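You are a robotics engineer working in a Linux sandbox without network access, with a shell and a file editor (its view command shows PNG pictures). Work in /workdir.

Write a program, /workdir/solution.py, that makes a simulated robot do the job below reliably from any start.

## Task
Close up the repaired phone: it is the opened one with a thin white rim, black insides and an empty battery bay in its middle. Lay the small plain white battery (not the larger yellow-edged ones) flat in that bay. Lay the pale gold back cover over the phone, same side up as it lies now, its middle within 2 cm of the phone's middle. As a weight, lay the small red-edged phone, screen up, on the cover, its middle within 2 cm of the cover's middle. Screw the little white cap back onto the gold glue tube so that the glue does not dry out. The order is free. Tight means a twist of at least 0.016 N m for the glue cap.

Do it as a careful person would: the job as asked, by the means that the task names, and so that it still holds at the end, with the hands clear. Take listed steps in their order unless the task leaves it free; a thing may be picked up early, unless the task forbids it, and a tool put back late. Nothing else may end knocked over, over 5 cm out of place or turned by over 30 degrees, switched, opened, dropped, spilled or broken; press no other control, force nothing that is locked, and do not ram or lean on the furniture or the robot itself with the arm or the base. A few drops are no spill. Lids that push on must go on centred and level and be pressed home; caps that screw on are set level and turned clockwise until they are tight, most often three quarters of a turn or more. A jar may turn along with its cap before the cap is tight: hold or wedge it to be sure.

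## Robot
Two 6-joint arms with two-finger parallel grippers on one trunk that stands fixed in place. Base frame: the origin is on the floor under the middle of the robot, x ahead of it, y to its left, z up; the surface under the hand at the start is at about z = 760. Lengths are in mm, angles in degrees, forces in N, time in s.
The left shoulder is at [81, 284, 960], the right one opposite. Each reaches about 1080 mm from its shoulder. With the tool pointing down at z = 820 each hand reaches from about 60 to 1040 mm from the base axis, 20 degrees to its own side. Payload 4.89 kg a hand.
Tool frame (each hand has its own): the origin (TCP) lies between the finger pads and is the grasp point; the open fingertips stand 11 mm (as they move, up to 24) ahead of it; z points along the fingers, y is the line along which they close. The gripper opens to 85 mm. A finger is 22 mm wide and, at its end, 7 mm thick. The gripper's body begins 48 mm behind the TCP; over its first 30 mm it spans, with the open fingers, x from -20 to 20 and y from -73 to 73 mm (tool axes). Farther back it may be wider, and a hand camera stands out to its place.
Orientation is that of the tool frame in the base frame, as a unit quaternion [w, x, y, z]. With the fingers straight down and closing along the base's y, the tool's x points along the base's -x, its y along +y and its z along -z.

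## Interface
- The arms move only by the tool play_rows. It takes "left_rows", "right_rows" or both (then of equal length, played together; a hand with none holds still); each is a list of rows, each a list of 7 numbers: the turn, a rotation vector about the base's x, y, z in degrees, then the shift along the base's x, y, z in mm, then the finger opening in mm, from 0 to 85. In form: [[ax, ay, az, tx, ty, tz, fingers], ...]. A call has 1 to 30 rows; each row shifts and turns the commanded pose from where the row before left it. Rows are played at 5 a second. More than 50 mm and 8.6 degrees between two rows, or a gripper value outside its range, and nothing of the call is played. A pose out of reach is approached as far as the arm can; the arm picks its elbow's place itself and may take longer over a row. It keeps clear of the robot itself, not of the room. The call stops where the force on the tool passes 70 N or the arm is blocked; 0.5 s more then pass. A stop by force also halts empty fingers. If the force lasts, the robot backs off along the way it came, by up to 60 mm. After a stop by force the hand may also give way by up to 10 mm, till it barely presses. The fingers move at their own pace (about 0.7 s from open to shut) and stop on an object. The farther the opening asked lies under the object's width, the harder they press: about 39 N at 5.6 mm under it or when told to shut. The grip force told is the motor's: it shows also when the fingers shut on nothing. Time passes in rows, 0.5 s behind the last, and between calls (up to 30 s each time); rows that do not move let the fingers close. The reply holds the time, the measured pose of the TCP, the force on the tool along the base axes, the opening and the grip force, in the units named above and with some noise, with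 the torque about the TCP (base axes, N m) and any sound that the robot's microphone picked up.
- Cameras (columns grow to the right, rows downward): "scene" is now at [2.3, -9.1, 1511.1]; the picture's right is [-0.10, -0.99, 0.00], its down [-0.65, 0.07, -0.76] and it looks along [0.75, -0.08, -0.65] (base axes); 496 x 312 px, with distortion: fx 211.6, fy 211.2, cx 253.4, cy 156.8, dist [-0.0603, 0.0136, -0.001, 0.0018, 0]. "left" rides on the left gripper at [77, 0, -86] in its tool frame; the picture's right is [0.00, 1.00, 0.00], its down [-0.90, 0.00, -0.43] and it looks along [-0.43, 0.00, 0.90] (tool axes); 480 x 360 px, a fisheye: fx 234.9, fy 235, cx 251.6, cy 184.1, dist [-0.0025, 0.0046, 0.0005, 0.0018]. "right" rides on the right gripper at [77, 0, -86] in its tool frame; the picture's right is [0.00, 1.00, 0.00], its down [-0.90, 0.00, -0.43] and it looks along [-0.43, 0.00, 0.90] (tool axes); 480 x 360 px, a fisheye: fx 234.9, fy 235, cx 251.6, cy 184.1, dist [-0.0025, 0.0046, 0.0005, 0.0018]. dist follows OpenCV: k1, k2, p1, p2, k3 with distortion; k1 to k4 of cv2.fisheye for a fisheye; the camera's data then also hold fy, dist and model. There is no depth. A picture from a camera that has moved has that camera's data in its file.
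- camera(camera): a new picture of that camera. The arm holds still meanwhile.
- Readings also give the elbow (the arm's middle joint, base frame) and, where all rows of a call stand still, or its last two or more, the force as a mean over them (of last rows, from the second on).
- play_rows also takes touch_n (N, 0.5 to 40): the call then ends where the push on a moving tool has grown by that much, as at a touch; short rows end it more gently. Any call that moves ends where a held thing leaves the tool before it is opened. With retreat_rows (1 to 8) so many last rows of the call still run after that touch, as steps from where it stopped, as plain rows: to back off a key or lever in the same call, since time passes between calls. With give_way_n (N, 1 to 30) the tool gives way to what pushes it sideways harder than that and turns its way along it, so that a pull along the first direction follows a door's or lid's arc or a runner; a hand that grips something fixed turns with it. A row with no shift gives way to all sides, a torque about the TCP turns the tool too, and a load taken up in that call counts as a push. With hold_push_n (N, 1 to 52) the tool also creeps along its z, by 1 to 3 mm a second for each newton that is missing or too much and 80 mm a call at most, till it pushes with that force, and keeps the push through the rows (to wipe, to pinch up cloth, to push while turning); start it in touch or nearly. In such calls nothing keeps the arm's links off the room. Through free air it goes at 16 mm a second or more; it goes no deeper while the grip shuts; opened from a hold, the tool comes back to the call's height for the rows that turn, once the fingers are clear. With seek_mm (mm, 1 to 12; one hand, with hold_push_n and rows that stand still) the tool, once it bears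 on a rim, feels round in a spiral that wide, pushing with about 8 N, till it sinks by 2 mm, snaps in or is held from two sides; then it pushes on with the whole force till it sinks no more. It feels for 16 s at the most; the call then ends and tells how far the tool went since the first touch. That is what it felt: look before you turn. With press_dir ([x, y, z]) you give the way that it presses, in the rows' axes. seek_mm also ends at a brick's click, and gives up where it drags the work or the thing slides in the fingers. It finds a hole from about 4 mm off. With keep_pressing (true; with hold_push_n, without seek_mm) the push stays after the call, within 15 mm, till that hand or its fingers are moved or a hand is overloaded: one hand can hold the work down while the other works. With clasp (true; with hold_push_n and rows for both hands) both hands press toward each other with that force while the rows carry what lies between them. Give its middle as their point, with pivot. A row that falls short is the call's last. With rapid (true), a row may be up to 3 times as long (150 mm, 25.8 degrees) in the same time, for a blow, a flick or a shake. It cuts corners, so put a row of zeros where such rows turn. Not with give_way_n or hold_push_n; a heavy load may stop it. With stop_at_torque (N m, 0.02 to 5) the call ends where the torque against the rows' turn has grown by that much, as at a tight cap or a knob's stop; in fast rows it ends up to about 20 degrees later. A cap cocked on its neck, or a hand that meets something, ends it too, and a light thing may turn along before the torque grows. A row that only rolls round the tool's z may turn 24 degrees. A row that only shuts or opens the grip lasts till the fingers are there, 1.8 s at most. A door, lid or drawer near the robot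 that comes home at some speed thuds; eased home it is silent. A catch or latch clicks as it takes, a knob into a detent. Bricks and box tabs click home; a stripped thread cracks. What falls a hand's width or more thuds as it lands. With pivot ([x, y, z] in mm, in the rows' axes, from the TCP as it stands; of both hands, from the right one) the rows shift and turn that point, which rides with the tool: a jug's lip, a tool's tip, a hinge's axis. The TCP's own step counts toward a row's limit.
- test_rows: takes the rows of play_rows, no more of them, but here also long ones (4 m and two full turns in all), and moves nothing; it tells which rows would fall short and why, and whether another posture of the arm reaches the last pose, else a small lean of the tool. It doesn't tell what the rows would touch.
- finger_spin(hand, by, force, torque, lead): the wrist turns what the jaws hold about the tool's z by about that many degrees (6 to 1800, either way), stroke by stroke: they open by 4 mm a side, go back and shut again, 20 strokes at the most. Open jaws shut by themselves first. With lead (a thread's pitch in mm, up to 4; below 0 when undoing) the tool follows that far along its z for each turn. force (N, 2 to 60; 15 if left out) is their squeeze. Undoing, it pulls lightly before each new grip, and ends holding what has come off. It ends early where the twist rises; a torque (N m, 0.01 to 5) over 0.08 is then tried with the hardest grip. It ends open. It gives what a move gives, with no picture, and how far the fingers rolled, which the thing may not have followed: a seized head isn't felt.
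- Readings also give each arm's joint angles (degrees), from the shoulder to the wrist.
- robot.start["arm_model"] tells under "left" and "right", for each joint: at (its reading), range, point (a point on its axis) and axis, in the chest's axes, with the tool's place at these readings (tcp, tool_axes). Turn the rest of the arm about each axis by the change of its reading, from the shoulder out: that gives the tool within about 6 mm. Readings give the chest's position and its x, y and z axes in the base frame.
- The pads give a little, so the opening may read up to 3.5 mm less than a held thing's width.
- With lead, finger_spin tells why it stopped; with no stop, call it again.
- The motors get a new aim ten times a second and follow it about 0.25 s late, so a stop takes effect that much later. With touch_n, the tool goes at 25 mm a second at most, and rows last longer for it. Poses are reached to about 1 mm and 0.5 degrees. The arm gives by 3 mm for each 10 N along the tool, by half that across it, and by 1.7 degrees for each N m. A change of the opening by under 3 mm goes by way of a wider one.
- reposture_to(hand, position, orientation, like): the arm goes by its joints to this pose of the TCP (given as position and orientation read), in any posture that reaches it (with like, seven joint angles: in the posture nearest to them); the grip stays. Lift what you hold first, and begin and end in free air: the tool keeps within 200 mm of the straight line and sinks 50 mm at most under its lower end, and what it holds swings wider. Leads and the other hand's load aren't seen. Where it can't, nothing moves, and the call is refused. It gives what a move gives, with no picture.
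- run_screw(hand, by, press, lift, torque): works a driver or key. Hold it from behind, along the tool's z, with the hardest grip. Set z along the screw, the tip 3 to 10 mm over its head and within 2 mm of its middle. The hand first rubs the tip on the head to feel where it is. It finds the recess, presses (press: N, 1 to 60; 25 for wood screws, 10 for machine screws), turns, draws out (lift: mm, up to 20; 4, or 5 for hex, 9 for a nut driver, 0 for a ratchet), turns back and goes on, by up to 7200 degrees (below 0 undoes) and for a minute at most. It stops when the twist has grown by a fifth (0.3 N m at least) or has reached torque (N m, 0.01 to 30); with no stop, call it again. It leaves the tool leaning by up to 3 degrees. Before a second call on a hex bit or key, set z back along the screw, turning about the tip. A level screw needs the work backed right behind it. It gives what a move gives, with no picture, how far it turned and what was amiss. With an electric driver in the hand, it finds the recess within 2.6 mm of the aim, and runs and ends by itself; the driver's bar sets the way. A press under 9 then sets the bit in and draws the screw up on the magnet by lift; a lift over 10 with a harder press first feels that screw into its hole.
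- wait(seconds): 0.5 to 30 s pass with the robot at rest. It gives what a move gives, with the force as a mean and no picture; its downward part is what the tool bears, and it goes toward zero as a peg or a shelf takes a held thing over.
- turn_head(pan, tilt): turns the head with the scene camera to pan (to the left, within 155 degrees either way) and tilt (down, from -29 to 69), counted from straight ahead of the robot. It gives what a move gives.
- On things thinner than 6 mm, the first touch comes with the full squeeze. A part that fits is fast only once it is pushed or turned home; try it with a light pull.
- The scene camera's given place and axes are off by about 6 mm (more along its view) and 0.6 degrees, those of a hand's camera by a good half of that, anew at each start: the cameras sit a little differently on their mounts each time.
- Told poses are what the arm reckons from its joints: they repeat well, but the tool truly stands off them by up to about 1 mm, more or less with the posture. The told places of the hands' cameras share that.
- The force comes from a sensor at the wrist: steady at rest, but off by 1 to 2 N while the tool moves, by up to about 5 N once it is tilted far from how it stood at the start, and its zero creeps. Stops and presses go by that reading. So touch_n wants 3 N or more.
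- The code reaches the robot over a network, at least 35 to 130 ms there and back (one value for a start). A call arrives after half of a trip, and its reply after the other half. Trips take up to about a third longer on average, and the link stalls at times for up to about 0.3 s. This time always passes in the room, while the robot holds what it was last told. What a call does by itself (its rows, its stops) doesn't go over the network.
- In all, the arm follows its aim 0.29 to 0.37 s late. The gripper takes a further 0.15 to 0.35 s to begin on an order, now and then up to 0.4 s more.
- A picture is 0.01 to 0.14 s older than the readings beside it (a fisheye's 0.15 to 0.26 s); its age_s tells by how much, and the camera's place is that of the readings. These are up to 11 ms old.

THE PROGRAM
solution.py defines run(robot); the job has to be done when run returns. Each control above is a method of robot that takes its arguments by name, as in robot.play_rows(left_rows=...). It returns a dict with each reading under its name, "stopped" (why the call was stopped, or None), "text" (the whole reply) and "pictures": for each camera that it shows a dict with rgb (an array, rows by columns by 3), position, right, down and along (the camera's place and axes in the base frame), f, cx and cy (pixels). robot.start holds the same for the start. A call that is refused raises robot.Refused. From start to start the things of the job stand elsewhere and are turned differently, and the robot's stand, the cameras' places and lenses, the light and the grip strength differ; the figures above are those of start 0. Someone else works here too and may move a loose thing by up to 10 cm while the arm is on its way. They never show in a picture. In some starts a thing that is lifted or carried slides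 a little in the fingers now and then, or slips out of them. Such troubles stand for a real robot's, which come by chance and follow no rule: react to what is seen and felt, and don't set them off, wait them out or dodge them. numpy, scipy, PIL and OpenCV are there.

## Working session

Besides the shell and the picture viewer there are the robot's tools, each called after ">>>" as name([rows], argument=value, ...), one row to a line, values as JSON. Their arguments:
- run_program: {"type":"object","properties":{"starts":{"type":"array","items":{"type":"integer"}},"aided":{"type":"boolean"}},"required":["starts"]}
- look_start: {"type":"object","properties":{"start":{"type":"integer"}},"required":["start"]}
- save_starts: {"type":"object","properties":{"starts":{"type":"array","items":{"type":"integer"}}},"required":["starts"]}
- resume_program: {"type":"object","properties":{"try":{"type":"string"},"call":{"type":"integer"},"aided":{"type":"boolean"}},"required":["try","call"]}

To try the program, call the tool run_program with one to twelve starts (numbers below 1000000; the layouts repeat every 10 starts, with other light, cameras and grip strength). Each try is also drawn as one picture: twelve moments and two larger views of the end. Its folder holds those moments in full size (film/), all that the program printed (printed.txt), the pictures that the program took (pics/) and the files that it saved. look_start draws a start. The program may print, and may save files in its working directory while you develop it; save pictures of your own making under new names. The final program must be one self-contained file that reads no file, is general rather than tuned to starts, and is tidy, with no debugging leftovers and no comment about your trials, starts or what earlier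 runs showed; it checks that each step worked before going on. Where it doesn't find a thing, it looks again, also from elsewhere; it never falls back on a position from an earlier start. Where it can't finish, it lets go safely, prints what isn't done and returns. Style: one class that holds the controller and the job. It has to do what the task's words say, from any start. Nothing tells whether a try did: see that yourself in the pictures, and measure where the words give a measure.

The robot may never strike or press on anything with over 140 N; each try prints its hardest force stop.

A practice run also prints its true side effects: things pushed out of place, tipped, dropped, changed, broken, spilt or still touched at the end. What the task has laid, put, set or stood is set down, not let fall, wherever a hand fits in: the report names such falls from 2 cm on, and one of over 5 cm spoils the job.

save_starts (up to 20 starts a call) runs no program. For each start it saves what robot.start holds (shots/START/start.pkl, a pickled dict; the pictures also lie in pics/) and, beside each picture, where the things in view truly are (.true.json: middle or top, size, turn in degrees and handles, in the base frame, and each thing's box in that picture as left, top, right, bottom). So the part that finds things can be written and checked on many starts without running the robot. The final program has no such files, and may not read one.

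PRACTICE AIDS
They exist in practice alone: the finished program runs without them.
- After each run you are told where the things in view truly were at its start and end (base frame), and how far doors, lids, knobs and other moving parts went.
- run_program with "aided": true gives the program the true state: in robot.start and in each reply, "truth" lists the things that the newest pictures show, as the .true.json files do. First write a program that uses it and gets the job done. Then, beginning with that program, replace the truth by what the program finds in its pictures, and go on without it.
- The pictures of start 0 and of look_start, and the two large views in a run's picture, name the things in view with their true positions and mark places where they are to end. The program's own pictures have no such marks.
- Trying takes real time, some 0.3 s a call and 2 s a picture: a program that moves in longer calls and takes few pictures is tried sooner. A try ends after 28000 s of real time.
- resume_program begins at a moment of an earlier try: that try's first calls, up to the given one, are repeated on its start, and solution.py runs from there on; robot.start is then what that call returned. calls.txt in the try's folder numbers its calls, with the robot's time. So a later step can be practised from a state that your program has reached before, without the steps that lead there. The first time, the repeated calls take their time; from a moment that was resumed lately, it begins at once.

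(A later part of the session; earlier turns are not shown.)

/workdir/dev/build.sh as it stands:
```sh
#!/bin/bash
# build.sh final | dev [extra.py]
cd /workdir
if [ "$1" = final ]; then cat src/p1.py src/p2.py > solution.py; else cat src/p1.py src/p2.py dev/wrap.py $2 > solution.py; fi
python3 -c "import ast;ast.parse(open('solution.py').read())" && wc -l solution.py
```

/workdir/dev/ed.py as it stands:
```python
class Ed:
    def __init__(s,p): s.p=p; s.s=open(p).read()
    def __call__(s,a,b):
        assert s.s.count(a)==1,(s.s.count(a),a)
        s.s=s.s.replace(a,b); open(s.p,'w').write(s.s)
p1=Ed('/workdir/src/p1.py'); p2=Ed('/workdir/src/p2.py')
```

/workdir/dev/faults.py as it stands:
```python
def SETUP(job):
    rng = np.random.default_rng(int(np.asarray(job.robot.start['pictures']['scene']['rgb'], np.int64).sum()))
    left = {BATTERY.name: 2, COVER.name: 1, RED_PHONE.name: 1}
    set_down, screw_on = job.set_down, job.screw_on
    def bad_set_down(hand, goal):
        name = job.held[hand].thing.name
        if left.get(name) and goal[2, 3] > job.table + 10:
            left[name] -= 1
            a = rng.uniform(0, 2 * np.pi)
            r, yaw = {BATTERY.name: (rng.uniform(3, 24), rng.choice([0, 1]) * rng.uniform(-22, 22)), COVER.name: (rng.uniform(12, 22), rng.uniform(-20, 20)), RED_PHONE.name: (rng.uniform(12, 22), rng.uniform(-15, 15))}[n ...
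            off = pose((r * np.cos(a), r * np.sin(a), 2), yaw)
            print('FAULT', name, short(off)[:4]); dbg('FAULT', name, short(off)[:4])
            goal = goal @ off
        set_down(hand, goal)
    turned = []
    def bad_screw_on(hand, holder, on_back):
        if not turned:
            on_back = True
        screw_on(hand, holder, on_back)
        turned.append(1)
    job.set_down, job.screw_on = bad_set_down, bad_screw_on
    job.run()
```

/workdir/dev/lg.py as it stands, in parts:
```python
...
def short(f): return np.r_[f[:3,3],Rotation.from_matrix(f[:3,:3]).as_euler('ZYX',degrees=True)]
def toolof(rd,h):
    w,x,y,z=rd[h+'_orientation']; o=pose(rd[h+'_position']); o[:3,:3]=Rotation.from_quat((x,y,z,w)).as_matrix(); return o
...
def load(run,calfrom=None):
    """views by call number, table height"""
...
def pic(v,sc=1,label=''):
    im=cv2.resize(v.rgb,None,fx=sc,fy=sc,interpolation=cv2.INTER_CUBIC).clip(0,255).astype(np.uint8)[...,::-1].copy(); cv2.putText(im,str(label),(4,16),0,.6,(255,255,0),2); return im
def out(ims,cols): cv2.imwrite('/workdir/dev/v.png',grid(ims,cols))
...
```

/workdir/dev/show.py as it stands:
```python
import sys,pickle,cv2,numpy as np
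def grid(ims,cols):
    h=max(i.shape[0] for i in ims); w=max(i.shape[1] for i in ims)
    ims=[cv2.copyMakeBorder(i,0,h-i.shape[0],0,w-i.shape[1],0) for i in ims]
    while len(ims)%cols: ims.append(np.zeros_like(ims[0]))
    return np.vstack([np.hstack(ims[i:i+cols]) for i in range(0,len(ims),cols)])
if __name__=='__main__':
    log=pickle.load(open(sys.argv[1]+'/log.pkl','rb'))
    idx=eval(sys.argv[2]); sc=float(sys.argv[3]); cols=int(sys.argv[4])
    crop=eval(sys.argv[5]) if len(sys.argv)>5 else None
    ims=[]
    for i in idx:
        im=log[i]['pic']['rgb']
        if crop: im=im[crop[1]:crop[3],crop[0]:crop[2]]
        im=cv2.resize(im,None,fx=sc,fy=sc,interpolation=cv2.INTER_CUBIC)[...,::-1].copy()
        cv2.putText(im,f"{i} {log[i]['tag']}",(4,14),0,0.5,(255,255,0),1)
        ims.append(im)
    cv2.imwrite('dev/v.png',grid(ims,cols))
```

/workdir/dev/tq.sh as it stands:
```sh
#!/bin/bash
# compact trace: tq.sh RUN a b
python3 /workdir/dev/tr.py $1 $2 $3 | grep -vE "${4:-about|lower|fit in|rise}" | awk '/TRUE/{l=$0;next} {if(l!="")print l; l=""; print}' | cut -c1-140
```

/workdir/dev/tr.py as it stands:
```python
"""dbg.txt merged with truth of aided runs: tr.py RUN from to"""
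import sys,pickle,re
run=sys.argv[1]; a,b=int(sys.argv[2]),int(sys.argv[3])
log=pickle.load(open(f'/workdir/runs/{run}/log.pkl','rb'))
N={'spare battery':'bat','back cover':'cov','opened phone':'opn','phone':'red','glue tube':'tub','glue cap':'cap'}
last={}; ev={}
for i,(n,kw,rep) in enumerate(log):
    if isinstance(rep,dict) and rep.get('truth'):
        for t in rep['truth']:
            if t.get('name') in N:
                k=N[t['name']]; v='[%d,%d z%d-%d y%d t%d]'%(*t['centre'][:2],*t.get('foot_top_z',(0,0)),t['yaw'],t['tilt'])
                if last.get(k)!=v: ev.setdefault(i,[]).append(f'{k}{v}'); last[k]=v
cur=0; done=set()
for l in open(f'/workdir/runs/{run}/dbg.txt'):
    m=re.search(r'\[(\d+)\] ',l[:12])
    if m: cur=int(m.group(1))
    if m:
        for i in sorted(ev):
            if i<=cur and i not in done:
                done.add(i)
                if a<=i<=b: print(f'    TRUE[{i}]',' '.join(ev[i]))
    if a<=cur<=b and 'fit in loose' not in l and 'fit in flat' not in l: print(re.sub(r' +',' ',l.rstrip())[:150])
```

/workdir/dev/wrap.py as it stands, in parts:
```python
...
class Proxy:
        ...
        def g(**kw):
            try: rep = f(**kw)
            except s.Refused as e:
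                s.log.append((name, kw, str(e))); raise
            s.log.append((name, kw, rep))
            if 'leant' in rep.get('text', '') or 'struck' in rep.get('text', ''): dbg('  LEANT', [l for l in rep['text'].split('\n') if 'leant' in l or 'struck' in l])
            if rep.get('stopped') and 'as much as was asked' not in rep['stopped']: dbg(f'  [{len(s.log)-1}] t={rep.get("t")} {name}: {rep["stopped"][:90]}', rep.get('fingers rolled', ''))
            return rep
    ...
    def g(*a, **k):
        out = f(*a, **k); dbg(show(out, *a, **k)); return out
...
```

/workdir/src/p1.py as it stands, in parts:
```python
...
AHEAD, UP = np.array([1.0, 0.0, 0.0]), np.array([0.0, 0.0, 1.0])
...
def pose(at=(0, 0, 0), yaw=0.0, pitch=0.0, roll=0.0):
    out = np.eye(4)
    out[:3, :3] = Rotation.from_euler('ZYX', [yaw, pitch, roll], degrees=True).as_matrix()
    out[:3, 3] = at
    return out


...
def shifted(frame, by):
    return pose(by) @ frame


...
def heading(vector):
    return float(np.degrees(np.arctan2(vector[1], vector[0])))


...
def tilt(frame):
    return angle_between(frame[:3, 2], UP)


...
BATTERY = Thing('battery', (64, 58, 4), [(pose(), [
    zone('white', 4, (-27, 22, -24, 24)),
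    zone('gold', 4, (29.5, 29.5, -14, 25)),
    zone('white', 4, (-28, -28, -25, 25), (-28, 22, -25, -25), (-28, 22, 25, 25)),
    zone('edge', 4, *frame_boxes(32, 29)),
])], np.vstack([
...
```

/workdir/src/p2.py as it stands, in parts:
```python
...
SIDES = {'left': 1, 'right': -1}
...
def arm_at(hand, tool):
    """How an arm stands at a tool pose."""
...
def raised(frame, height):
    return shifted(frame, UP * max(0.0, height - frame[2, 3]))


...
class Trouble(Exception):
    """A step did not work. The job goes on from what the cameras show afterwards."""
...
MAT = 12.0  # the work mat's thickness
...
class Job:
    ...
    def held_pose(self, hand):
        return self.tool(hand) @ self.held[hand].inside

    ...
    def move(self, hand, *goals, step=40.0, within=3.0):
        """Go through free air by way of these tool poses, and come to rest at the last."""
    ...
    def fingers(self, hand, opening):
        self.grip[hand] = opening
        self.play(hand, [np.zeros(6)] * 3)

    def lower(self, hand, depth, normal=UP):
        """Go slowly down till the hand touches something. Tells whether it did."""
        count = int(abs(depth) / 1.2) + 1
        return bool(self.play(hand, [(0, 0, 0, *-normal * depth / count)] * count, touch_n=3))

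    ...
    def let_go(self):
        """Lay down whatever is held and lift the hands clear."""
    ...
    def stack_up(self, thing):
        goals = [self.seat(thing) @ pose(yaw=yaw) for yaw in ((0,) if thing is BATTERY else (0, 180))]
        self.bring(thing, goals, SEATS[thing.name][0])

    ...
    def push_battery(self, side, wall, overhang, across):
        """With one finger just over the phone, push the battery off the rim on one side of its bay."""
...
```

```bash
cd /workdir && echo S4; dev/tq.sh 019_start4 40 260 "about|fit in|rise" | head -90 | cut -c1-130
```

```text
S4
[42] lower 34.0 True z=782.4 tips=760.2 F=[0.3, 0.2, 0.8]
[42] table felt 760.1
 calibrate [-2. 1.2 1.1 -0.1 0.3 0.2] 760.1 437
[46] lower 34.0 True z=782.9 tips=760.7 F=[0.1, 0.2, 0.4]
[46] table felt 760.6
 calibrate [-3.3 1.8 5.1 0.1 0.2 0.1] 760.6 385
[46] survey opened phone[826.1 127.6 771.7 0.4] battery[617.1 153.9 759.8 160.4] back cover[425.9 99.4 759.7 0.2] red phone[615.2 
 recognise opened phone 0.80 [825.6 127.9 771.8 0.5 0. 0. ]
 recognise battery 0.99 [617.6 153.3 760. 160.6 0. 0. ]
[57] lower 19.1 True z=775.5 tips=760.8 F=[0.1, 0.1, 0.4]
[64] picked battery left [ 0. -0. 19.5 -0. 0. 180. ] open 58.0 F 32.9 tool [ 617.3 153.4 779.9 160.5 -0.1 -180. ]
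FAULT battery [17.7 0.7 2. 0. ]
    TRUE[70] bat[826,127 z779-784 y-89 t1]
[70] lower 19.0 True z=799.7 tips=780.5 F=[0.1, 0.2, 0.4]
    TRUE[71] bat[825,127 z775-785 y-89 t4]
[72] set down goal [822.9 128.1 777.9 0.7 0. 0. ]
 recognise opened phone 0.75 [823.5 128.2 772.1 0.5 0. 0. ]
 recognise battery 0.98 [822.8 127.6 777.4 1. -5.1 0.2]
[79] lower 15.0 True z=790.0 tips=779.1 F=[-0.4, 0.8, 0.8]
    TRUE[81] bat[808,127 z775-780 y-90 t0]
[82] pushed [ 0. 34. 16.3 0.5]
 recognise opened phone 0.65 [824.1 127. 772.3 0.4 0. 0. ]
 recognise battery 0.86 [806.2 126.8 775.6 0.2 0. 0. ]
 recognise back cover 0.89 [427.5 100.6 759.7 0.5 0. 0. ]
[93] lower 21.3 True z=771.4 tips=760.5 F=[0.0, -0.2, 0.4]
[99] picked back cover left [ -0. 0. 16. 180. 0. 180.] open 73.2 F 33.5 tool [ 428.6 101.2 777. -179.4 0.1 -179.9]
FAULT back cover [ -3. -19.5 2. -6.9]
    TRUE[105] cov[820,108 z780-786 y-97 t0]
[105] lower 19.0 True z=797.4 tips=782.3 F=[0.3, 0.2, 0.8]
[107] set down goal [821.7 108.4 781.8 -7. 0. 0. ]
 recognise back cover 0.71 [821.9 108.9 779.4 -6.8 0. 0. ]
    TRUE[115] bat[808,127 z775-780 y-90 t1] cov[821,108 z779-786 y-97 t1]
[115] lower 21.4 True z=791.7 tips=780.2 F=[-0.4, 0.4, 0.6]
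    TRUE[119] bat[808,127 z775-780 y-90 t1]
[119] picked back cover left [ -0. 0. 16. 180. 0. 180.] open 73.2 F 23.5 tool [821.9 108.7 797.2 173.2 0.3 179.9]
    TRUE[120] bat[808,127 z775-780 y-90 t0] cov[823,182 z779-786 y-90 t1]
 [120] t=226.0 play_rows: stopped in row 5 (left hand): the held thing left the tool; the commanded pose is now the
 recognise back cover 0.73 [824.7 182.1 778.8 -0.1 0. 0. ]
 recognise back cover 0.73 [824.7 182.1 778.8 -0.1 0. 0. ]
    TRUE[129] bat[808,127 z775-780 y-90 t1] cov[823,182 z779-786 y-90 t0]
[129] lower 22.1 True z=791.2 tips=780.5 F=[-0.1, 0.3, 0.9]
    TRUE[132] cov[823,181 z778-787 y-90 t1]
[132] picked back cover left [ -0. 0. 16. 180. 0. 180.] open 73.2 F 33.6 tool [ 824.6 182. 796.4 179.9 0. -180. ]
    TRUE[138] cov[823,127 z779-787 y-91 t1]
[138] lower 19.0 True z=797.5 tips=782.4 F=[0.5, 0.7, 0.7]
    TRUE[139] cov[823,127 z780-786 y-91 t0]
[140] set down goal [824.7 127.7 779.8 -0. 0. 0. ]
 recognise back cover 0.68 [824.1 127.8 778.9 -0.4 0. 0. ]
 recognise red phone 0.83 [616.8 62.4 760. 0.4 0. 0. ]
[151] lower 26.7 True z=774.1 tips=760.7 F=[0.3, 0.1, 0.5]
    TRUE[158] red[615,61 z760-771 y-90 t0]
[158] picked red phone left [ -4. 0. 20.2 180. 0. 180. ] open 61.9 F 33.1 tool [ 612.1 61.9 780.6 -179.5 0.2 -180. ]
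FAULT red phone [-9.6 -8.8 2. 10.3]
    TRUE[164] bat[808,127 z776-780 y-90 t0] red[813,118 z786-797 y-81 t0]
[164] lower 19.0 True z=806.6 tips=788.4 F=[0.0, 0.3, 0.7]
    TRUE[165] bat[808,127 z775-780 y-90 t0] cov[823,127 z779-786 y-90 t0] red[813,118 z781-800 y-80 t5]
[166] set down goal [814.6 119.7 781.9 9.9 0. 0. ]
 recognise red phone 0.71 [815. 119.1 783.9 10.1 2.5 -4.7]
 recognise back cover 0.49 [824.4 128.7 779.2 -0.2 0. 0. ]
    TRUE[173] bat[808,127 z775-780 y-90 t1] cov[823,127 z779-786 y-90 t1] red[813,118 z780-800 y-80 t5]
[173] lower 24.5 True z=800.7 tips=784.8 F=[0.2, 0.4, 0.7]
    TRUE[174] bat[808,127 z775-780 y-90 t0] cov[823,127 z779-786 y-90 t0] red[813,118 z781-800 y-80 t5]
[181] picked red phone left [-20. 0. 20.2 180. 0. 180. ] open 61.9 F 32.9 tool [ 796.4 117. 805.3 -169.9 -2.5 -175.2]
    TRUE[187] cov[823,127 z779-786 y-90 t0] red[822,127 z785-796 y-90 t1]
[187] lower 19.0 True z=804.8 tips=786.6 F=[0.3, 0.3, 0.8]
    TRUE[188] bat[808,126 z775-780 y-90 t1] cov[823,125 z778-790 y-91 t2] opn[824,126 z772-779 y-90 t0] red[821,126 z780-795 y-91 
[189] set down goal [824.4 128.3 780.2 0.1 0. 0. ]
 recognise red phone 0.70 [823. 126.7 780.3 -0.7 0. 0. ]
 recognise back cover 0.46 [824.8 127.7 779.6 -0.2 0. 0. ]
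 recognise glue tube 0.73 [ 670.8 -102.4 760.2 45.1 0. 0. ]
 recognise glue cap 0.95 [ 670.8 -230.3 760.3 0.2 0. 0. ]
[207] lower 40.2 True z=783.0 tips=760.3 F=[-0.2, 0.4, 1.1]
    TRUE[210] cap[670,-231 z760-782 y-90 t3]
[210] picked glue cap right [ -0. 0. 31. 180. 0. 180.] open 10.4 F 16.0 tool [ 670.4 -230.4 791.3 -179.9 -0.2 180. ]
    TRUE[213] cap[563,-261 z794-816 y-90 t3]
[214] lower 31.1 True z=782.2 tips=760.9 F=[0.1, 0.5, 0.7]
[219] picked glue tube left [ 10. -0. 24.3 -0. 0. 180. ] open 22.4 F 20.2 tool [ 676.3 -95.8 785.2 44.7 -0.2 -179.8]
    TRUE[224] tub[529,38 z801-895 y140 t1] cap[563,-261 z760-781 y-17 t0]
 [224] t=390.9 play_rows: stopped in row 16 (right hand): the held thing left the tool; the commanded pose is now th
[225] find_neck TROUBLE the glue cap slipped out of the fingers
    TRUE[232] tub[671,-103 z760-778 y-45 t90]
[232] lower 19.0 True z=785.6 tips=761.8 F=[0.0, 0.6, 0.8]
[234] set down goal [ 670.8 -102.4 760.4 45.1 0. 0. ]
 recognise glue tube 0.87 [ 671.2 -102.6 760.1 45. 0. 0. ]
 recognise glue cap 0.81 [ 564.3 -260.9 760.4 42. 0. 0. ]
[248] lower 40.0 True z=783.0 tips=760.3 F=[-0.7, 0.2, 0.6]
    TRUE[251] cap[563,-261 z760-783 y-14 t3]
[251] picked glue cap right [ -0. 0. 31. 150. 0. 180.] open 9.7 F 13.6 tool [ 564.3 -260.8 791.7 -168.1 -0.1 180. ]
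    TRUE[254] cap[563,-260 z793-815 y-25 t3]
[255] lower 31.5 True z=782.2 tips=760.9 F=[0.1, 0.6, 0.4]
```

```bash
cd /workdir && cat > dev/t6.py <<'E'
from lg import *
log=pickle.load(open(f'/workdir/runs/{sys.argv[1]}/log.pkl','rb'))
for i in range(int(sys.argv[2]),int(sys.argv[3])):
    n,kw,rep=log[i]
    if n=='camera' or isinstance(rep,str): continue
    h='left' if 'left_rows' in kw else 'right'; t={x['name']:x for x in rep.get('truth') or []}
    print(i,n[:5],h[0],len(kw.get(h+'_rows',[])),short(toolof(rep,h)),rep['left_opening'],rep['right_opening'],'j7',rep[h+'_joint angles'][6],(rep['stopped'] or '')[:30],[(k[5:],v['centre'],v['yaw'],v['tilt']) for k,v in t.items() if k.startswith('glue t')])
    if 'short' in rep['text']: print('   ',[l[:200] for l in rep['text'].split('\n') if 'short' in l])
E
python3 dev/t6.py 019_start0 229 250 | sed -E 's/ +/ /g'
```

```text
229 finge r 0 [ 577.9 38.6 910.2 -141.1 0.7 179.9] 22.3 16.8 j7 -8.6 the twist at the wrist rose to [('tube', [578.0, 38.0, 849.0], 139.0, 0)]
230 finge r 0 [ 577.9 38.6 910.2 -147.8 0.6 179.9] 22.3 16.3 j7 -1.9 the twist at the wrist rose to [('tube', [578.0, 38.0, 849.0], 139.0, 0)]
231 play_ r 3 [ 577.9 38.6 910.2 -147.8 0.6 179.9] 22.3 10.0 j7 -1.9 [('tube', [578.0, 38.0, 849.0], 139.0, 0)]
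232 play_ l 3 [588.1 50.1 858.7 -52.5 -89.3 102.4] 46.0 10.0 j7 1.0 [('tube', [578.0, 38.0, 849.0], 139.0, 0)]
233 play_ r 24 [ 578.9 37.2 909.8 34.5 -0.6 -179.6] 46.0 10.0 j7 175.4 [('tube', [580.0, 37.0, 849.0], -38.0, 1)]
234 play_ r 3 [ 578.8 36.3 909.6 34.7 -0.6 -179.6] 46.0 10.0 j7 175.3 [('tube', [580.0, 36.0, 849.0], -38.0, 1)]
235 play_ r 4 [ 579.6 36.1 910.8 34.7 -0.6 -179.6] 46.0 10.0 j7 175.3 [('tube', [581.0, 36.0, 850.0], -38.0, 1)]
 ['right hand out of reach, approached as far as the arm can: row 1 (row 1: joint 6 at its end (1 is at the shoulder); short by 3.0 mm and 2.0 degrees)']
236 play_ r 4 [ 579.4 36.2 954.2 34.7 -0.6 -179.6] 46.0 10.0 j7 175.3 [('tube', [580.0, 36.0, 893.0], -38.0, 1)]
237 play_ r 30 [ 540.3 -279.4 954.1 -90.2 -0.3 -180. ] 46.0 9.6 j7 -88.8 [('tube', [541.0, -281.0, 893.0], -162.0, 2)]
238 play_ r 1 [ 540.4 -278.9 954.3 -90.3 -0.4 179.9] 46.0 9.6 j7 -88.7 [('tube', [541.0, -281.0, 893.0], -162.0, 2)]
239 play_ l 21 [ 519.8 399.8 1019.2 -180. 0.1 -179.9] 84.8 9.6 j7 -14.5 [('tube', [541.0, -281.0, 893.0], -162.0, 2)]
240 play_ r 23 [ 682.6 -73.6 927.5 -136.1 -49.5 -162.6] 84.8 9.6 j7 -11.9 [('tube', [664.0, -119.0, 891.0], 160.0, 53)]
 ['right hand out of reach, approached as far as the arm can: row 12 (row 12: the arm is stretched; short by 5.0 mm and 1.0 degrees)']
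241 play_ r 8 [ 683.4 -71.2 923.8 -137.2 -50.2 -161.7] 84.8 9.6 j7 -10.8 [('tube', [664.0, -117.0, 888.0], 159.0, 54)]
 ['right hand out of reach, approached as far as the arm can: row 1 (row 1: joint 3 at its end (1 is at the shoulder); short by 30.0 mm and 6.0 degrees)']
242 play_ r 9 [ 683.3 -71.4 923.1 -137.2 -50.2 -161.7] 84.8 9.6 j7 -10.8 [('tube', [664.0, -117.0, 887.0], 159.0, 54)]
 ['right hand out of reach, approached as far as the arm can: row 1 (row 1: joint 3 at its end (1 is at the shoulder); short by 32.0 mm and 6.0 degrees)']
243 play_ r 8 [ 683.5 -71.8 814.7 -122.8 -0.4 179.9] 84.8 9.6 j7 -38.8 [('tube', [664.0, -105.0, 776.0], 157.0, 67)]
244 play_ r 21 [ 716.3 -24.4 911.4 -136.2 -32.8 -171.8] 84.8 9.6 j7 -15.3 [('tube', [683.0, -66.0, 899.0], 136.0, 98)]
 ['right hand out of reach, approached as far as the arm can: row 9 (row 9: the arm is stretched; short by 8.0 mm and 5.0 degrees)']
245 play_ r 9 [ 716. -24.1 910.4 -136.2 -32.8 -171.8] 84.8 9.6 j7 -15.3 [('tube', [683.0, -66.0, 898.0], 136.0, 98)]
 ['right hand out of reach, approached as far as the arm can: row 1 (row 1: joint 3 at its end (1 is at the shoulder); short by 20.0 mm and 7.0 degrees)']
246 play_ r 10 [ 715.4 -23.7 909.2 -136.7 -33.3 -171.4] 84.8 9.6 j7 -14.6 [('tube', [682.0, -66.0, 897.0], 136.0, 99)]
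 ['right hand out of reach, approached as far as the arm can: row 1 (row 1: joint 3 at its end (1 is at the shoulder); short by 20.0 mm and 7.0 degrees)']
247 play_ r 12 [ 714.7 -24.1 908.7 -137. -33.7 -171. ] 84.8 9.6 j7 -14.3 [('tube', [681.0, -66.0, 897.0], 136.0, 99)]
 ['right hand out of reach, approached as far as the arm can: row 2 (row 2: joint 3 at its end (1 is at the shoulder); short by 13.0 mm and 7.0 degrees)']
248 play_ r 9 [ 714.2 -24.1 907.4 -137. -33.8 -171. ] 84.8 9.6 j7 -14.2 [('tube', [681.0, -66.0, 896.0], 136.0, 99)]
 ['right hand out of reach, approached as far as the arm can: row 1 (row 1: joint 3 at its end (1 is at the shoulder); short by 20.0 mm and 7.0 degrees)']
249 play_ r 10 [ 714. -24.8 905.7 -137.2 -34. -170.6] 84.8 9.6 j7 -14.0 [('tube', [681.0, -67.0, 894.0], 136.0, 100)]
 ['right hand out of reach, approached as far as the arm can: row 1 (row 1: joint 3 at its end (1 is at the shoulder); short by 20.0 mm and 7.0 degrees)']
```

```bash
cd /workdir && python3 dev/tr.py 019_start4 181 200 | grep -v "fit in" | cut -c1-200 | head -20; python3 - <<'E'
import sys; sys.path.insert(0,'/workdir/dev')
from lg import *
V,z,log=load('019_start4')
for i in range(184,193):
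    n,kw,rep=log[i]; print(i,n,[(t['name'],t['centre'],t['foot_top_z'],t['tilt']) for t in rep.get('truth') or [] if t['name'] in('phone','back cover')], rep.get('left_opening'), rep.get('left_force'))
idx=[i for i in V if 178<i<198]; print(idx)
out([pic(V[i],1.3,i) for i in idx[:4]],2)
E
```

```text
[181] picked red phone left [-20. 0. 20.2 180. 0. 180. ] open 61.9 F 32.9 tool [ 796.4 117. 805.3 -169.9 -2.5 -175.2]
 about red phone met 0.80 d=[ 0.2 -0.1 0.1 0.1 0. 0.1]
    TRUE[182] cov[823,127 z780-786 y-90 t0] red[823,128 z794-806 y-90 t1]
    TRUE[184] red[822,127 z790-801 y-90 t0]
    TRUE[185] red[823,128 z789-801 y-90 t1]
    TRUE[186] red[822,128 z790-801 y-90 t1]
    TRUE[187] cov[823,127 z779-786 y-90 t0] red[822,127 z785-796 y-90 t1]
[187] lower 19.0 True z=804.8 tips=786.6 F=[0.3, 0.3, 0.8]
    TRUE[188] bat[808,126 z775-780 y-90 t1] cov[823,125 z778-790 y-91 t2] opn[824,126 z772-779 y-90 t0] red[821,126 z780-795 y-91 t2]
[189] set down goal [824.4 128.3 780.2 0.1 0. 0. ]
 recognise red phone 0.70 [823. 126.7 780.3 -0.7 0. 0. ]
 recognise back cover 0.46 [824.8 127.7 779.6 -0.2 0. 0. ]
 recognise glue tube 0.73 [ 670.8 -102.4 760.2 45.1 0. 0. ]
 recognise glue cap 0.95 [ 670.8 -230.3 760.3 0.2 0. 0. ]
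184 play_rows [('back cover', [823.0, 127.0, 783.0], [780.0, 786.0], 0), ('phone', [822.0, 127.0, 795.0], [790.0, 801.0], 0)] 61.9 [0.3, 0.6, -1.1]
185 play_rows [('back cover', [823.0, 127.0, 783.0], [780.0, 786.0], 0), ('phone', [823.0, 128.0, 795.0], [789.0, 801.0], 1)] 61.9 [0.1, 0.1, -1.2]
186 play_rows [('back cover', [823.0, 127.0, 783.0], [780.0, 786.0], 0), ('phone', [822.0, 128.0, 795.0], [790.0, 801.0], 1)] 61.9 [0.6, 0.2, -1.0]
187 play_rows [('back cover', [823.0, 127.0, 783.0], [779.0, 786.0], 0), ('phone', [822.0, 127.0, 791.0], [785.0, 796.0], 1)] 61.9 [0.3, 0.3, 0.8]
188 play_rows [('back cover', [823.0, 125.0, 784.0], [778.0, 790.0], 2), ('phone', [821.0, 126.0, 788.0], [780.0, 795.0], 2)] 72.4 [0.0, -0.2, 0.5]
189 play_rows [('back cover', [823.0, 125.0, 784.0], [778.0, 790.0], 2), ('phone', [821.0, 126.0, 788.0], [780.0, 795.0], 2)] 72.4 [0.2, 0.1, -0.4]
190 play_rows [('back cover', [823.0, 125.0, 784.0], [778.0, 790.0], 2), ('phone', [821.0, 126.0, 788.0], [780.0, 795.0], 2)] 72.4 [-0.1, 0.0, -0.4]
191 camera [('back cover', [823.0, 125.0, 784.0], [778.0, 790.0], 2), ('phone', [821.0, 126.0, 788.0], [780.0, 795.0], 2)] None None
192 play_rows [('back cover', [823.0, 125.0, 784.0], [778.0, 790.0], 2), ('phone', [821.0, 126.0, 788.0], [780.0, 795.0], 2)] 85.1 [0.2, 0.5, -0.1]
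[183, 191, 193, 195, 197]
```

View /workdir/dev/v.png

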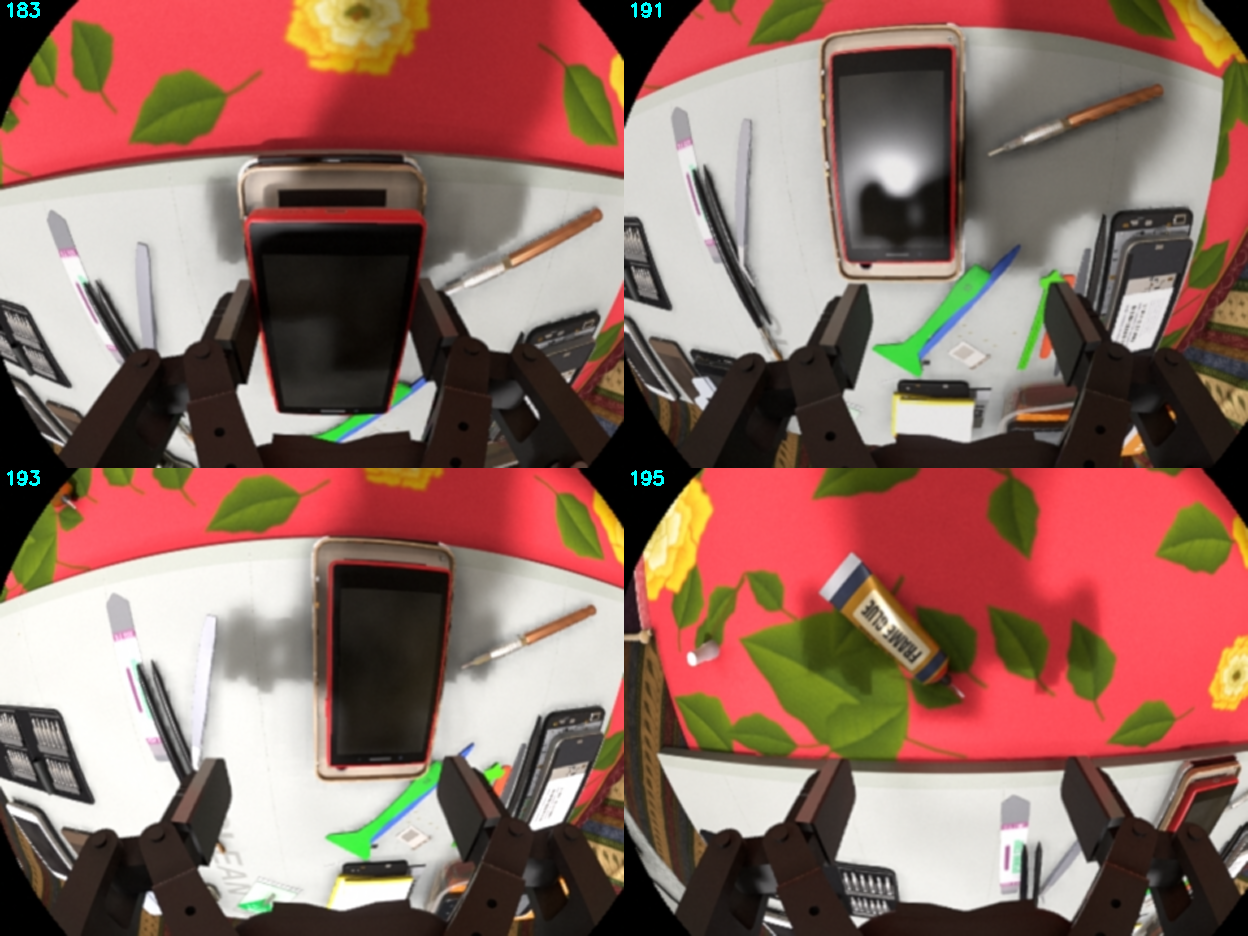

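```bash
cd /workdir && cat > dev/e5.py <<'E'
from ed import *
p2('''    def set_down(self, hand, goal):
        """Lower a held thing onto its goal till it touches, let go of it and lift the hand off."""
        thing, inside, grasp = self.held[hand]
        tool = goal @ np.linalg.inv(inside)
        self.move(hand, raised(tool, self.tool(hand)[2, 3]), shifted(tool, UP * 9), step=15, within=0.5)
        if not self.lower(hand, 19):
            self.lower(hand, MAT + 10)
        self.places[thing.name] = self.held_pose(hand)
        del self.held[hand]
        self.fingers(hand, min(85, grasp.width + 10))
        self.move(hand, shifted(self.tool(hand), UP * 25), step=10)
''','''    def release(self, hand, depth):
        """Lower a held thing till it touches, let go of it and lift the hand off."""
        self.lower(hand, depth)
        frame, (thing, _, grasp) = self.held_pose(hand), self.held.pop(hand)
        self.places[thing.name] = frame
        self.fingers(hand, min(85, grasp.width + 10))
        self.move(hand, shifted(self.tool(hand), UP * 25), step=10)

    def set_down(self, hand, goal):
        """Set a held thing down at a goal that it is just above."""
        tool = goal @ np.linalg.inv(self.held[hand].inside)
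        self.move(hand, raised(tool, self.tool(hand)[2, 3]), shifted(tool, UP * 9), step=15, within=0.5)
        self.release(hand, 35)
''')
p2('''        for _ in range(6):
            try:
                return self.let_go()
''','''        """Get the hands empty and clear. If nothing else works, set things down where the hands are."""
        for attempt in range(6):
            try:
                for hand in list(self.held) if attempt >= 3 else ():
                    self.release(hand, 200)
                return self.let_go()
''')
p2('''        self.fingers(hand, 6)
        tube, grasp = self.held_pose(holder), self.held.pop(holder).grasp
''','''        self.fingers(hand, 20)
        self.move(hand, self.tool(hand) @ pose(yaw=arm_at(hand, self.tool(hand)).roll - 90), within=0.5)
        self.fingers(hand, 6)
        tube, grasp = self.held_pose(holder), self.held.pop(holder).grasp
''')
p2('''        """With one finger just over the phone, push the battery off the rim on one side of its bay."""
''','''        """With one finger just over the phone, push the battery off the rim on one side of its bay.

        Tells whether a hand could get there.
        """
''')
p2('''        self.pushed.add(side)
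        if not options:
            raise Trouble('the battery bay is out of reach')
''','''        if not options:
            return False
        self.pushed.add(side)
''')
p2('''        self.move(hand, shifted(end, UP * 25), step=10)

''','''        self.move(hand, shifted(end, UP * 25), step=10)
        return True

''')
p2('''        askew = abs(heading(error[:3, 0]))
        if np.abs(error[:2, 3]).max() > 26 or askew > 25 or tilt(error) > 9:
            self.pushed.clear()
            self.stack_up(BATTERY)
            return False
        sides = []
''','''        askew, sides = abs(heading(error[:3, 0])), []
''')
p2('''        if max(sides)[0] < 0:
            return True
        self.push_battery(*max(sides)[1:])
        return False
''','''        near = np.abs(error[:2, 3]).max() < 26 and askew < 25 and tilt(error) < 9
        if near and max(sides)[0] < 0:
            return True
        if not (near and self.push_battery(*max(sides)[1:])):
            self.pushed.clear()
            self.stack_up(BATTERY)
        return False
''')
E
cd dev && python3 e5.py && cd .. && dev/build.sh dev dev/faults.py && dev/tq.sh 019_start1 50 100 | head -30
```

```text
1625 solution.py
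[62] picked battery left [ 0. -0. 19.5 -0. 0. 180. ] open 58.0 F 33.9 tool [ 602.8 332.6 779.7 -162.4 -0.1 179.8]
FAULT battery [-7.7 -2.2 2. -8.1]
    TRUE[69] bat[850,122 z778-783 y-97 t1]
[70] set down goal [846.7 123.5 777.5 -7.8 0. 0. ]
 recognise opened phone 0.92 [873.3 126.5 771.9 0.2 0. 0. ]
 recognise battery 0.93 [847.8 120.9 778.6 -6.9 0. 0. ]
    TRUE[85] bat[856,125 z775-780 y-91 t0]
[86] pushed [180. 34. 8.1 16.1]
 recognise opened phone 0.92 [874.2 126. 772. 0.2 0. 0. ]
 recognise battery 0.83 [853.8 124.2 775.3 -0.9 0. 0. ]
 recognise back cover 0.85 [493. 66.5 759.4 0. 0. 0. ]
```

>>> run_program(starts=[0,2,5,9], aided=true)

```text
start 0: the program ran to its end; ended at 799 s after 393 calls; force stops 0; side effects: none; picture: runs/020_start0/film.png
truly, at the start (base frame, mm): spare battery middle [585.0, 361.0, 762.0], turned 72.0 degrees; battery bay top [855.0, 226.0, 776.0], turned -90.0 degrees; back cover middle [721.0, 244.0, 763.0], turned -90.0 degrees; opened phone middle [874.0, 227.0, 776.0], turned -90.0 degrees; phone middle [545.0, -22.0, 765.0], turned -90.0 degrees; glue tube middle [719.0, -3.0, 769.0], turned -45.0 degrees; glue cap middle [720.0, -130.0, 771.0], turned -90.0 degrees; screwdriver middle [849.0, 325.0, 775.0], turned -155.0 degrees; speaker module middle [811.0, 227.0, 778.0], turned -90.0 degrees; board cover middle [918.0, 227.0, 778.0], turned -90.0 degrees; backless phone middle [978.0, 401.0, 783.0], turned -87.0 degrees; long phone frame middle [977.0, 399.0, 775.0], turned -85.0 degrees; nylon spudger middle [979.0, 356.0, 774.0], turned -87.0 degrees; screw dish middle [715.0, -475.0, 767.0], turned -90.0 degrees; pry stick middle [989.0, 332.0, 773.0], turned -94.0 degrees; pry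 lever middle [993.0, 318.0, 774.0], turned -97.0 degrees
truly, at the end (base frame, mm): battery bay top [855.0, 226.0, 776.0], turned -90.0 degrees; back cover middle [875.0, 226.0, 783.0], turned -90.0 degrees; opened phone middle [874.0, 227.0, 776.0], turned -90.0 degrees; phone middle [874.0, 226.0, 786.0], turned -90.0 degrees; glue tube middle [719.0, -2.0, 769.0], turned -45.0 degrees; screw dish middle [715.0, -475.0, 767.0], turned -90.0 degrees; swivel cap middle [824.0, 379.0, 775.0], turned to 0.0 degrees (shut 0.0, open 360.0); screwdriver middle [849.0, 325.0, 775.0], turned -155.0 degrees; temperature dial middle [813.0, -578.0, 790.0], turned to 0.0 degrees (shut 0.0, open 120.0)
truly, parts that move: tweezer leg turns from 0 (shut) to 3 (open) degrees: -0 at the start, -0 to 1.9 on the way, -0 at the end; swivel cap turns from 0 (shut) to 360 (open) degrees: 0 at the start, 0 to 0 on the way, 0 at the end; temperature dial turns from 0 (shut) to 120 (open) degrees: 0 at the start, 0 to 0 on the way, 0 at the end; warming plate switch turns from -12 (shut) to 12 (open) degrees: -12 at the start, -12 to -12 on the way, -12 at the end; wallet flap turns from 178 (shut) to 0 (open) degrees: 0 at the start, 0 to 0 on the way, 0 at the end; clamp jaw turns from 0 (shut) to 20 (open) degrees: -0.2 at the start, -0.2 to -0.2 on the way, -0.2 at the end
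FAULT battery [16.5 -7.8  2.   0. ]
FAULT back cover [  8.8  13.5   2.  -16.6]
FAULT red phone [  0.7 -21.    2.    9.3]
The glue tube slipped out of the fingers.
All done.
calls 394 t 798.7 cpu 63

start 2: the program ran to its end; ended at 803 s after 358 calls; force stops 0; side effects: none; picture: runs/020_start2/film.png
truly, at the start (base frame, mm): spare battery middle [516.0, 179.0, 762.0], turned 9.0 degrees; battery bay top [905.0, 126.0, 776.0], turned -90.0 degrees; back cover middle [654.0, 228.0, 763.0], turned -90.0 degrees; opened phone middle [924.0, 127.0, 776.0], turned -90.0 degrees; phone middle [515.0, -4.0, 765.0], turned -90.0 degrees; glue tube middle [769.0, -103.0, 769.0], turned -45.0 degrees; glue cap middle [770.0, -230.0, 771.0], turned -90.0 degrees; screwdriver middle [899.0, 225.0, 775.0], turned -155.0 degrees; speaker module middle [861.0, 127.0, 778.0], turned -90.0 degrees; backless phone middle [1028.0, 300.0, 783.0], turned -87.0 degrees; long phone frame middle [1027.0, 299.0, 775.0], turned -85.0 degrees; board cover middle [968.0, 127.0, 778.0], turned -90.0 degrees; nylon spudger middle [1029.0, 256.0, 774.0], turned -87.0 degrees; opening strip middle [929.0, -31.0, 772.0], turned -85.0 degrees; screw dish middle [765.0, -575.0, 767.0], turned -90.0 degrees; pry stick middle [1039.0, 232.0, 773.0], turned -94.0 degrees
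truly, at the end (base frame, mm): battery bay top [906.0, 126.0, 776.0], turned -90.0 degrees; back cover middle [924.0, 127.0, 783.0], turned -90.0 degrees; opened phone middle [925.0, 128.0, 776.0], turned -90.0 degrees; phone middle [925.0, 128.0, 786.0], turned -89.0 degrees; glue tube middle [770.0, -103.0, 769.0], turned -45.0 degrees; screw dish middle [765.0, -575.0, 767.0], turned -90.0 degrees; swivel cap middle [874.0, 279.0, 775.0], turned to 0.0 degrees (shut 0.0, open 360.0)
truly, parts that move: tweezer leg turns from 0 (shut) to 3 (open) degrees: -0 at the start, -0 to -0 on the way, -0 at the end; swivel cap turns from 0 (shut) to 360 (open) degrees: 0 at the start, 0 to 0 on the way, 0 at the end; wallet flap turns from 178 (shut) to 0 (open) degrees: 0 at the start, 0 to 0 on the way, 0 at the end; power key slides from 0 (shut) to 1 (open) mm: -0 at the start, -0 to -0 on the way, -0 at the end
The battery is not where it was.
FAULT battery [23.  -4.8  2.   7.9]
FAULT battery [-13.6   6.9   2.   -8.5]
FAULT back cover [-10.4  11.3   2.   -0.9]
FAULT red phone [12.5  0.4  2.  12.4]
All done.
calls 359 t 803.4 cpu 56

start 5: the program ran to its end; ended at 1222 s after 581 calls; force stops 0; side effects: none; picture: runs/020_start5/film.png
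truly, at the start (base frame, mm): spare battery middle [469.0, 317.0, 762.0], turned -44.0 degrees; battery bay top [855.0, 226.0, 776.0], turned -90.0 degrees; back cover middle [639.0, 106.0, 763.0], turned -90.0 degrees; opened phone middle [874.0, 227.0, 776.0], turned -90.0 degrees; phone middle [512.0, -36.0, 765.0], turned -90.0 degrees; glue tube middle [719.0, -3.0, 769.0], turned -45.0 degrees; glue cap middle [720.0, -130.0, 771.0], turned -90.0 degrees; speaker module middle [811.0, 227.0, 778.0], turned -90.0 degrees; screwdriver middle [849.0, 325.0, 775.0], turned -155.0 degrees; screw dish middle [715.0, -475.0, 767.0], turned -90.0 degrees; board cover middle [918.0, 227.0, 778.0], turned -90.0 degrees
truly, at the end (base frame, mm): battery bay top [855.0, 226.0, 776.0], turned -90.0 degrees; back cover middle [874.0, 226.0, 783.0], turned -91.0 degrees; opened phone middle [874.0, 227.0, 776.0], turned -90.0 degrees; phone middle [874.0, 227.0, 786.0], turned -90.0 degrees; glue tube middle [721.0, -2.0, 769.0], turned -45.0 degrees; screw dish middle [715.0, -475.0, 767.0], turned -90.0 degrees; swivel cap middle [824.0, 379.0, 775.0], turned to 0.0 degrees (shut 0.0, open 360.0); screwdriver middle [849.0, 325.0, 775.0], turned -155.0 degrees
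truly, parts that move: temperature dial turns from 0 (shut) to 120 (open) degrees: 0 at the start, 0 to 0 on the way, 0 at the end; warming plate switch turns from -12 (shut) to 12 (open) degrees: -12 at the start, -12 to -12 on the way, -12 at the end; tweezer leg turns from 0 (shut) to 3 (open) degrees: -0 at the start, -0 to -0 on the way, -0 at the end; swivel cap turns from 0 (shut) to 360 (open) degrees: 0 at the start, 0 to 0 on the way, 0 at the end; wallet flap turns from 178 (shut) to 0 (open) degrees: 0 at the start, 0 to 0 on the way, 0 at the end; power key slides from 0 (shut) to 1 (open) mm: -0 at the start, -0 to -0 on the way, -0 at the end
FAULT battery [ 0.6 -3.8  2.   0. ]
FAULT back cover [ 2.  21.8  2.  -0.4]
The red phone slipped out of the fingers.
FAULT red phone [ 15.8 -13.5   2.   -9.9]
The glue cap slipped out of the fingers.
The glue cap slipped out of the fingers.
The glue cap slipped out of the fingers.
The glue cap slipped out of the fingers.
The glue cap slipped out of the fingers.
The glue tube slipped out of the fingers.
Something slid in the fingers.
All done.
calls 582 t 1222.3 cpu 71

start 9: the program ran to its end; ended at 794 s after 361 calls; force stops 0; side effects: none; picture: runs/020_start9/film.png
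truly, at the start (base frame, mm): spare battery middle [776.0, 436.0, 762.0], turned -22.0 degrees; battery bay top [905.0, 226.0, 776.0], turned -90.0 degrees; back cover middle [538.0, 233.0, 763.0], turned -90.0 degrees; opened phone middle [924.0, 227.0, 776.0], turned -90.0 degrees; phone middle [635.0, -39.0, 765.0], turned -90.0 degrees; glue tube middle [769.0, -3.0, 769.0], turned -45.0 degrees; glue cap middle [770.0, -130.0, 771.0], turned -90.0 degrees; screwdriver middle [899.0, 325.0, 775.0], turned -155.0 degrees; speaker module middle [861.0, 227.0, 778.0], turned -90.0 degrees; screw dish middle [765.0, -475.0, 767.0], turned -90.0 degrees
truly, at the end (base frame, mm): battery bay top [905.0, 226.0, 776.0], turned -90.0 degrees; back cover middle [924.0, 225.0, 783.0], turned -91.0 degrees; opened phone middle [924.0, 227.0, 776.0], turned -90.0 degrees; phone middle [923.0, 224.0, 786.0], turned -91.0 degrees; glue tube middle [769.0, -3.0, 769.0], turned -45.0 degrees; screw dish middle [765.0, -475.0, 767.0], turned -90.0 degrees; swivel cap middle [874.0, 379.0, 775.0], turned to 0.0 degrees (shut 0.0, open 360.0); temperature dial middle [863.0, -578.0, 790.0], turned to 0.0 degrees (shut 0.0, open 120.0)
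truly, parts that move: tweezer leg turns from 0 (shut) to 3 (open) degrees: -0 at the start, -0 to -0 on the way, -0 at the end; swivel cap turns from 0 (shut) to 360 (open) degrees: 0 at the start, 0 to 0 on the way, 0 at the end; wallet flap turns from 178 (shut) to 0 (open) degrees: 0 at the start, 0 to 0 on the way, 0 at the end; temperature dial turns from 0 (shut) to 120 (open) degrees: 0 at the start, 0 to 0 on the way, 0 at the end; power key slides from 0 (shut) to 1 (open) mm: -0 at the start, -0 to -0 on the way, -0 at the end
The battery slipped out of the fingers.
FAULT battery [-3.7 -7.5  2.   0. ]
FAULT back cover [14.1 -8.5  2.  -3.8]
FAULT red phone [ -8.9 -12.5   2.   -3.6]
The glue tube slipped out of the fingers.
Something slid in the fingers.
All done.
calls 362 t 794.0 cpu 57
```

```bash
cd /workdir && cat > dev/t7.py <<'E'
"""slips: when, where"""
from lg import *
import glob
for run in sys.argv[1].split(','):
  for d in sorted(glob.glob('/workdir/runs/'+run)):
    log=pickle.load(open(d+'/log.pkl','rb')); print(d[14:]); lastgrip={}
    prev=dict(log[0][2]); tw=None
    for i,(n,kw,rep) in enumerate(log):
        if n=='camera' or isinstance(rep,str): continue
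        for h in SIDES:
            if rep[h+'_gripper_force']>6 and prev[h+'_gripper_force']<=6: lastgrip[h]=(i,rep['t'],rep[h+'_position'],rep[h+'_opening'])
        if 'left the tool' in (rep.get('stopped') or ''):
            h='left' if 'left hand' in rep['stopped'] else 'right'; g=lastgrip.get(h)
            print('  ',i,h,'w',g[3],'dt %.1f'%(rep['t']-g[1]),'from',np.round(g[2]),'at',np.round(rep[h+'_position']),'open',rep[h+'_opening'],rep['stopped'][:18],'of',len(kw.get(h+'_rows',[])))
        t=[x for x in rep.get('truth') or [] if x['name']=='tweezers']
        if t and t[0]['centre']!=tw:
            if tw: print('   tweezers',i,t[0]['centre'])
            tw=t[0]['centre']
        prev=rep
E
python3 dev/t7.py '020_*,019_start[14]'; dev/tq.sh 020_start0 225 330 | cut -c1-120 | head -50
```

```text
020_start0
   tweezers 169 [899.0, 114.0, 772.0]
   tweezers 171 [899.0, 113.0, 772.0]
   tweezers 191 [899.0, 114.0, 772.0]
   tweezers 192 [898.0, 114.0, 772.0]
020_start2
020_start5
   136 left w 61.9 dt 2.7 from [510. -36. 781.] at [741. 131. 819.] open 54.3 stopped in row 11  of 15
   227 right w 10.4 dt 40.1 from [ 720. -130.  791.] at [507.  39. 930.] open 6.5 stopped in row 9 ( of 9
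   274 right w 9.7 dt 35.4 from [540. -51. 791.] at [509.  29. 935.] open 6.1 stopped in row 9 ( of 9
   332 right w 10.4 dt 38.2 from [ 561. -115.  791.] at [ 611. -258.  937.] open 5.1 stopped in row 20  of 20
   376 right w 10.1 dt 37.8 from [ 611. -260.  791.] at [515.  15. 934.] open 5.1 stopped in row 9 ( of 9
   433 right w 10.1 dt 36.0 from [ 567. -133.  791.] at [ 611. -260.  930.] open 5.5 stopped in row 24  of 24
   544 left w 19.6 dt 15.9 from [587.  50. 860.] at [563.  76. 835.] open 16.0 stopped in row 14  of 15
020_start9
   66 left w 58.1 dt 2.3 from [774. 435. 780.] at [858. 302. 812.] open 49.2 stopped in row 9 ( of 12
   326 left w 19.5 dt 16.3 from [631.  50. 860.] at [630.  56. 854.] open 17.2 stopped in row 6 ( of 15
019_start1
   324 left w 22.8 dt 65.3 from [622.  54. 789.] at [583.  70. 839.] open 16.8 stopped in row 12  of 15
019_start4
   120 left w 73.2 dt 1.9 from [822. 109. 797.] at [825. 182. 811.] open 64.8 stopped in row 5 ( of 5
   224 right w 10.4 dt 33.2 from [ 670. -230.  791.] at [ 564. -260.  890.] open 4.8 stopped in row 16  of 24
   264 right w 9.7 dt 32.8 from [ 564. -261.  792.] at [ 564. -260.  928.] open 5.1 stopped in row 23  of 24
   421 left w 19.2 dt 1.1 from [539.  50. 860.] at [539.  50. 860.] open 16.3 stopped in row 1 ( of 0
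    TRUE[239] red[668,165 z760-771 y-90 t0]
[239] picked red phone left [ -4. 0. 20.2 180. 0. 180. ] open 61.9 F 38.0 tool [ 665.4 165.4 780.2 -179.5 0.3 179.8]
    TRUE[244] bat[858,223 z775-780 y-89 t0] cov[875,226 z779-786 y-90 t1] red[874,226 z781-792 y-90 t1]
[245] set down goal [875.2 227.4 778.5 0.2 0. 0. ]
 recognise red phone 0.82 [874.8 227.2 777.8 0.7 0. 0. ]
 recognise back cover 0.45 [874.8 228.5 777.9 0.5 0. 0. ]
 recognise back cover 0.47 [874.2 229.2 777.7 0.1 0. 0. ]
 recognise glue tube 0.78 [718.3 -0.7 757.8 44.7 -1.6 2.4]
 recognise glue cap 0.84 [ 720.4 -129. 759.9 18. 0. 0. ]
    TRUE[269] cap[720,-130 z760-782 y-92 t3]
[269] picked glue cap right [ -0. 0. 31. 180. 0. 180.] open 9.6 F 25.0 tool [ 720.1 -129.1 790.5 -161.7 -0.2 179.9]
    TRUE[282] tub[719,-3 z760-779 y-46 t90]
[282] picked glue tube left [ 10. -0. 24.3 -0. 0. 180. ] open 22.3 F 23.3 tool [724.8 4.2 784.1 44.7 -0.2 179.8]
    TRUE[291] cap[536,37 z907-929 y69 t3]
[291] neck [574.2 39.5 879.6]
    TRUE[298] cap[575,39 z881-903 y-111 t1]
 [298] t=569.2 finger_spin: the twist at the wrist rose to the torque asked for 354.0
 [299] t=580.8 finger_spin: the twist at the wrist rose to the torque asked for 1.0
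 [300] t=592.7 finger_spin: the twist at the wrist rose to the torque asked for 1.0
    TRUE[315] tub[718,1 z747-784 y136 t82] cap[746,32 z763-778 y-112 t82]
[316] set down goal [718.3 -0.7 773.5 44.7 -8. 180. ]
 recognise glue tube 0.70 [714.3 2.2 771.4 47.6 -8. 166.4]
    TRUE[326] tub[718,2 z747-783 y134 t82] cap[746,32 z763-779 y-103 t82]
[326] picked glue tube left [11.3 0. -8.8 0. -8. 0. ] open 22.8 F 29.9 tool [718.3 11.6 788.7 45.6 -0.3 166.8]
```

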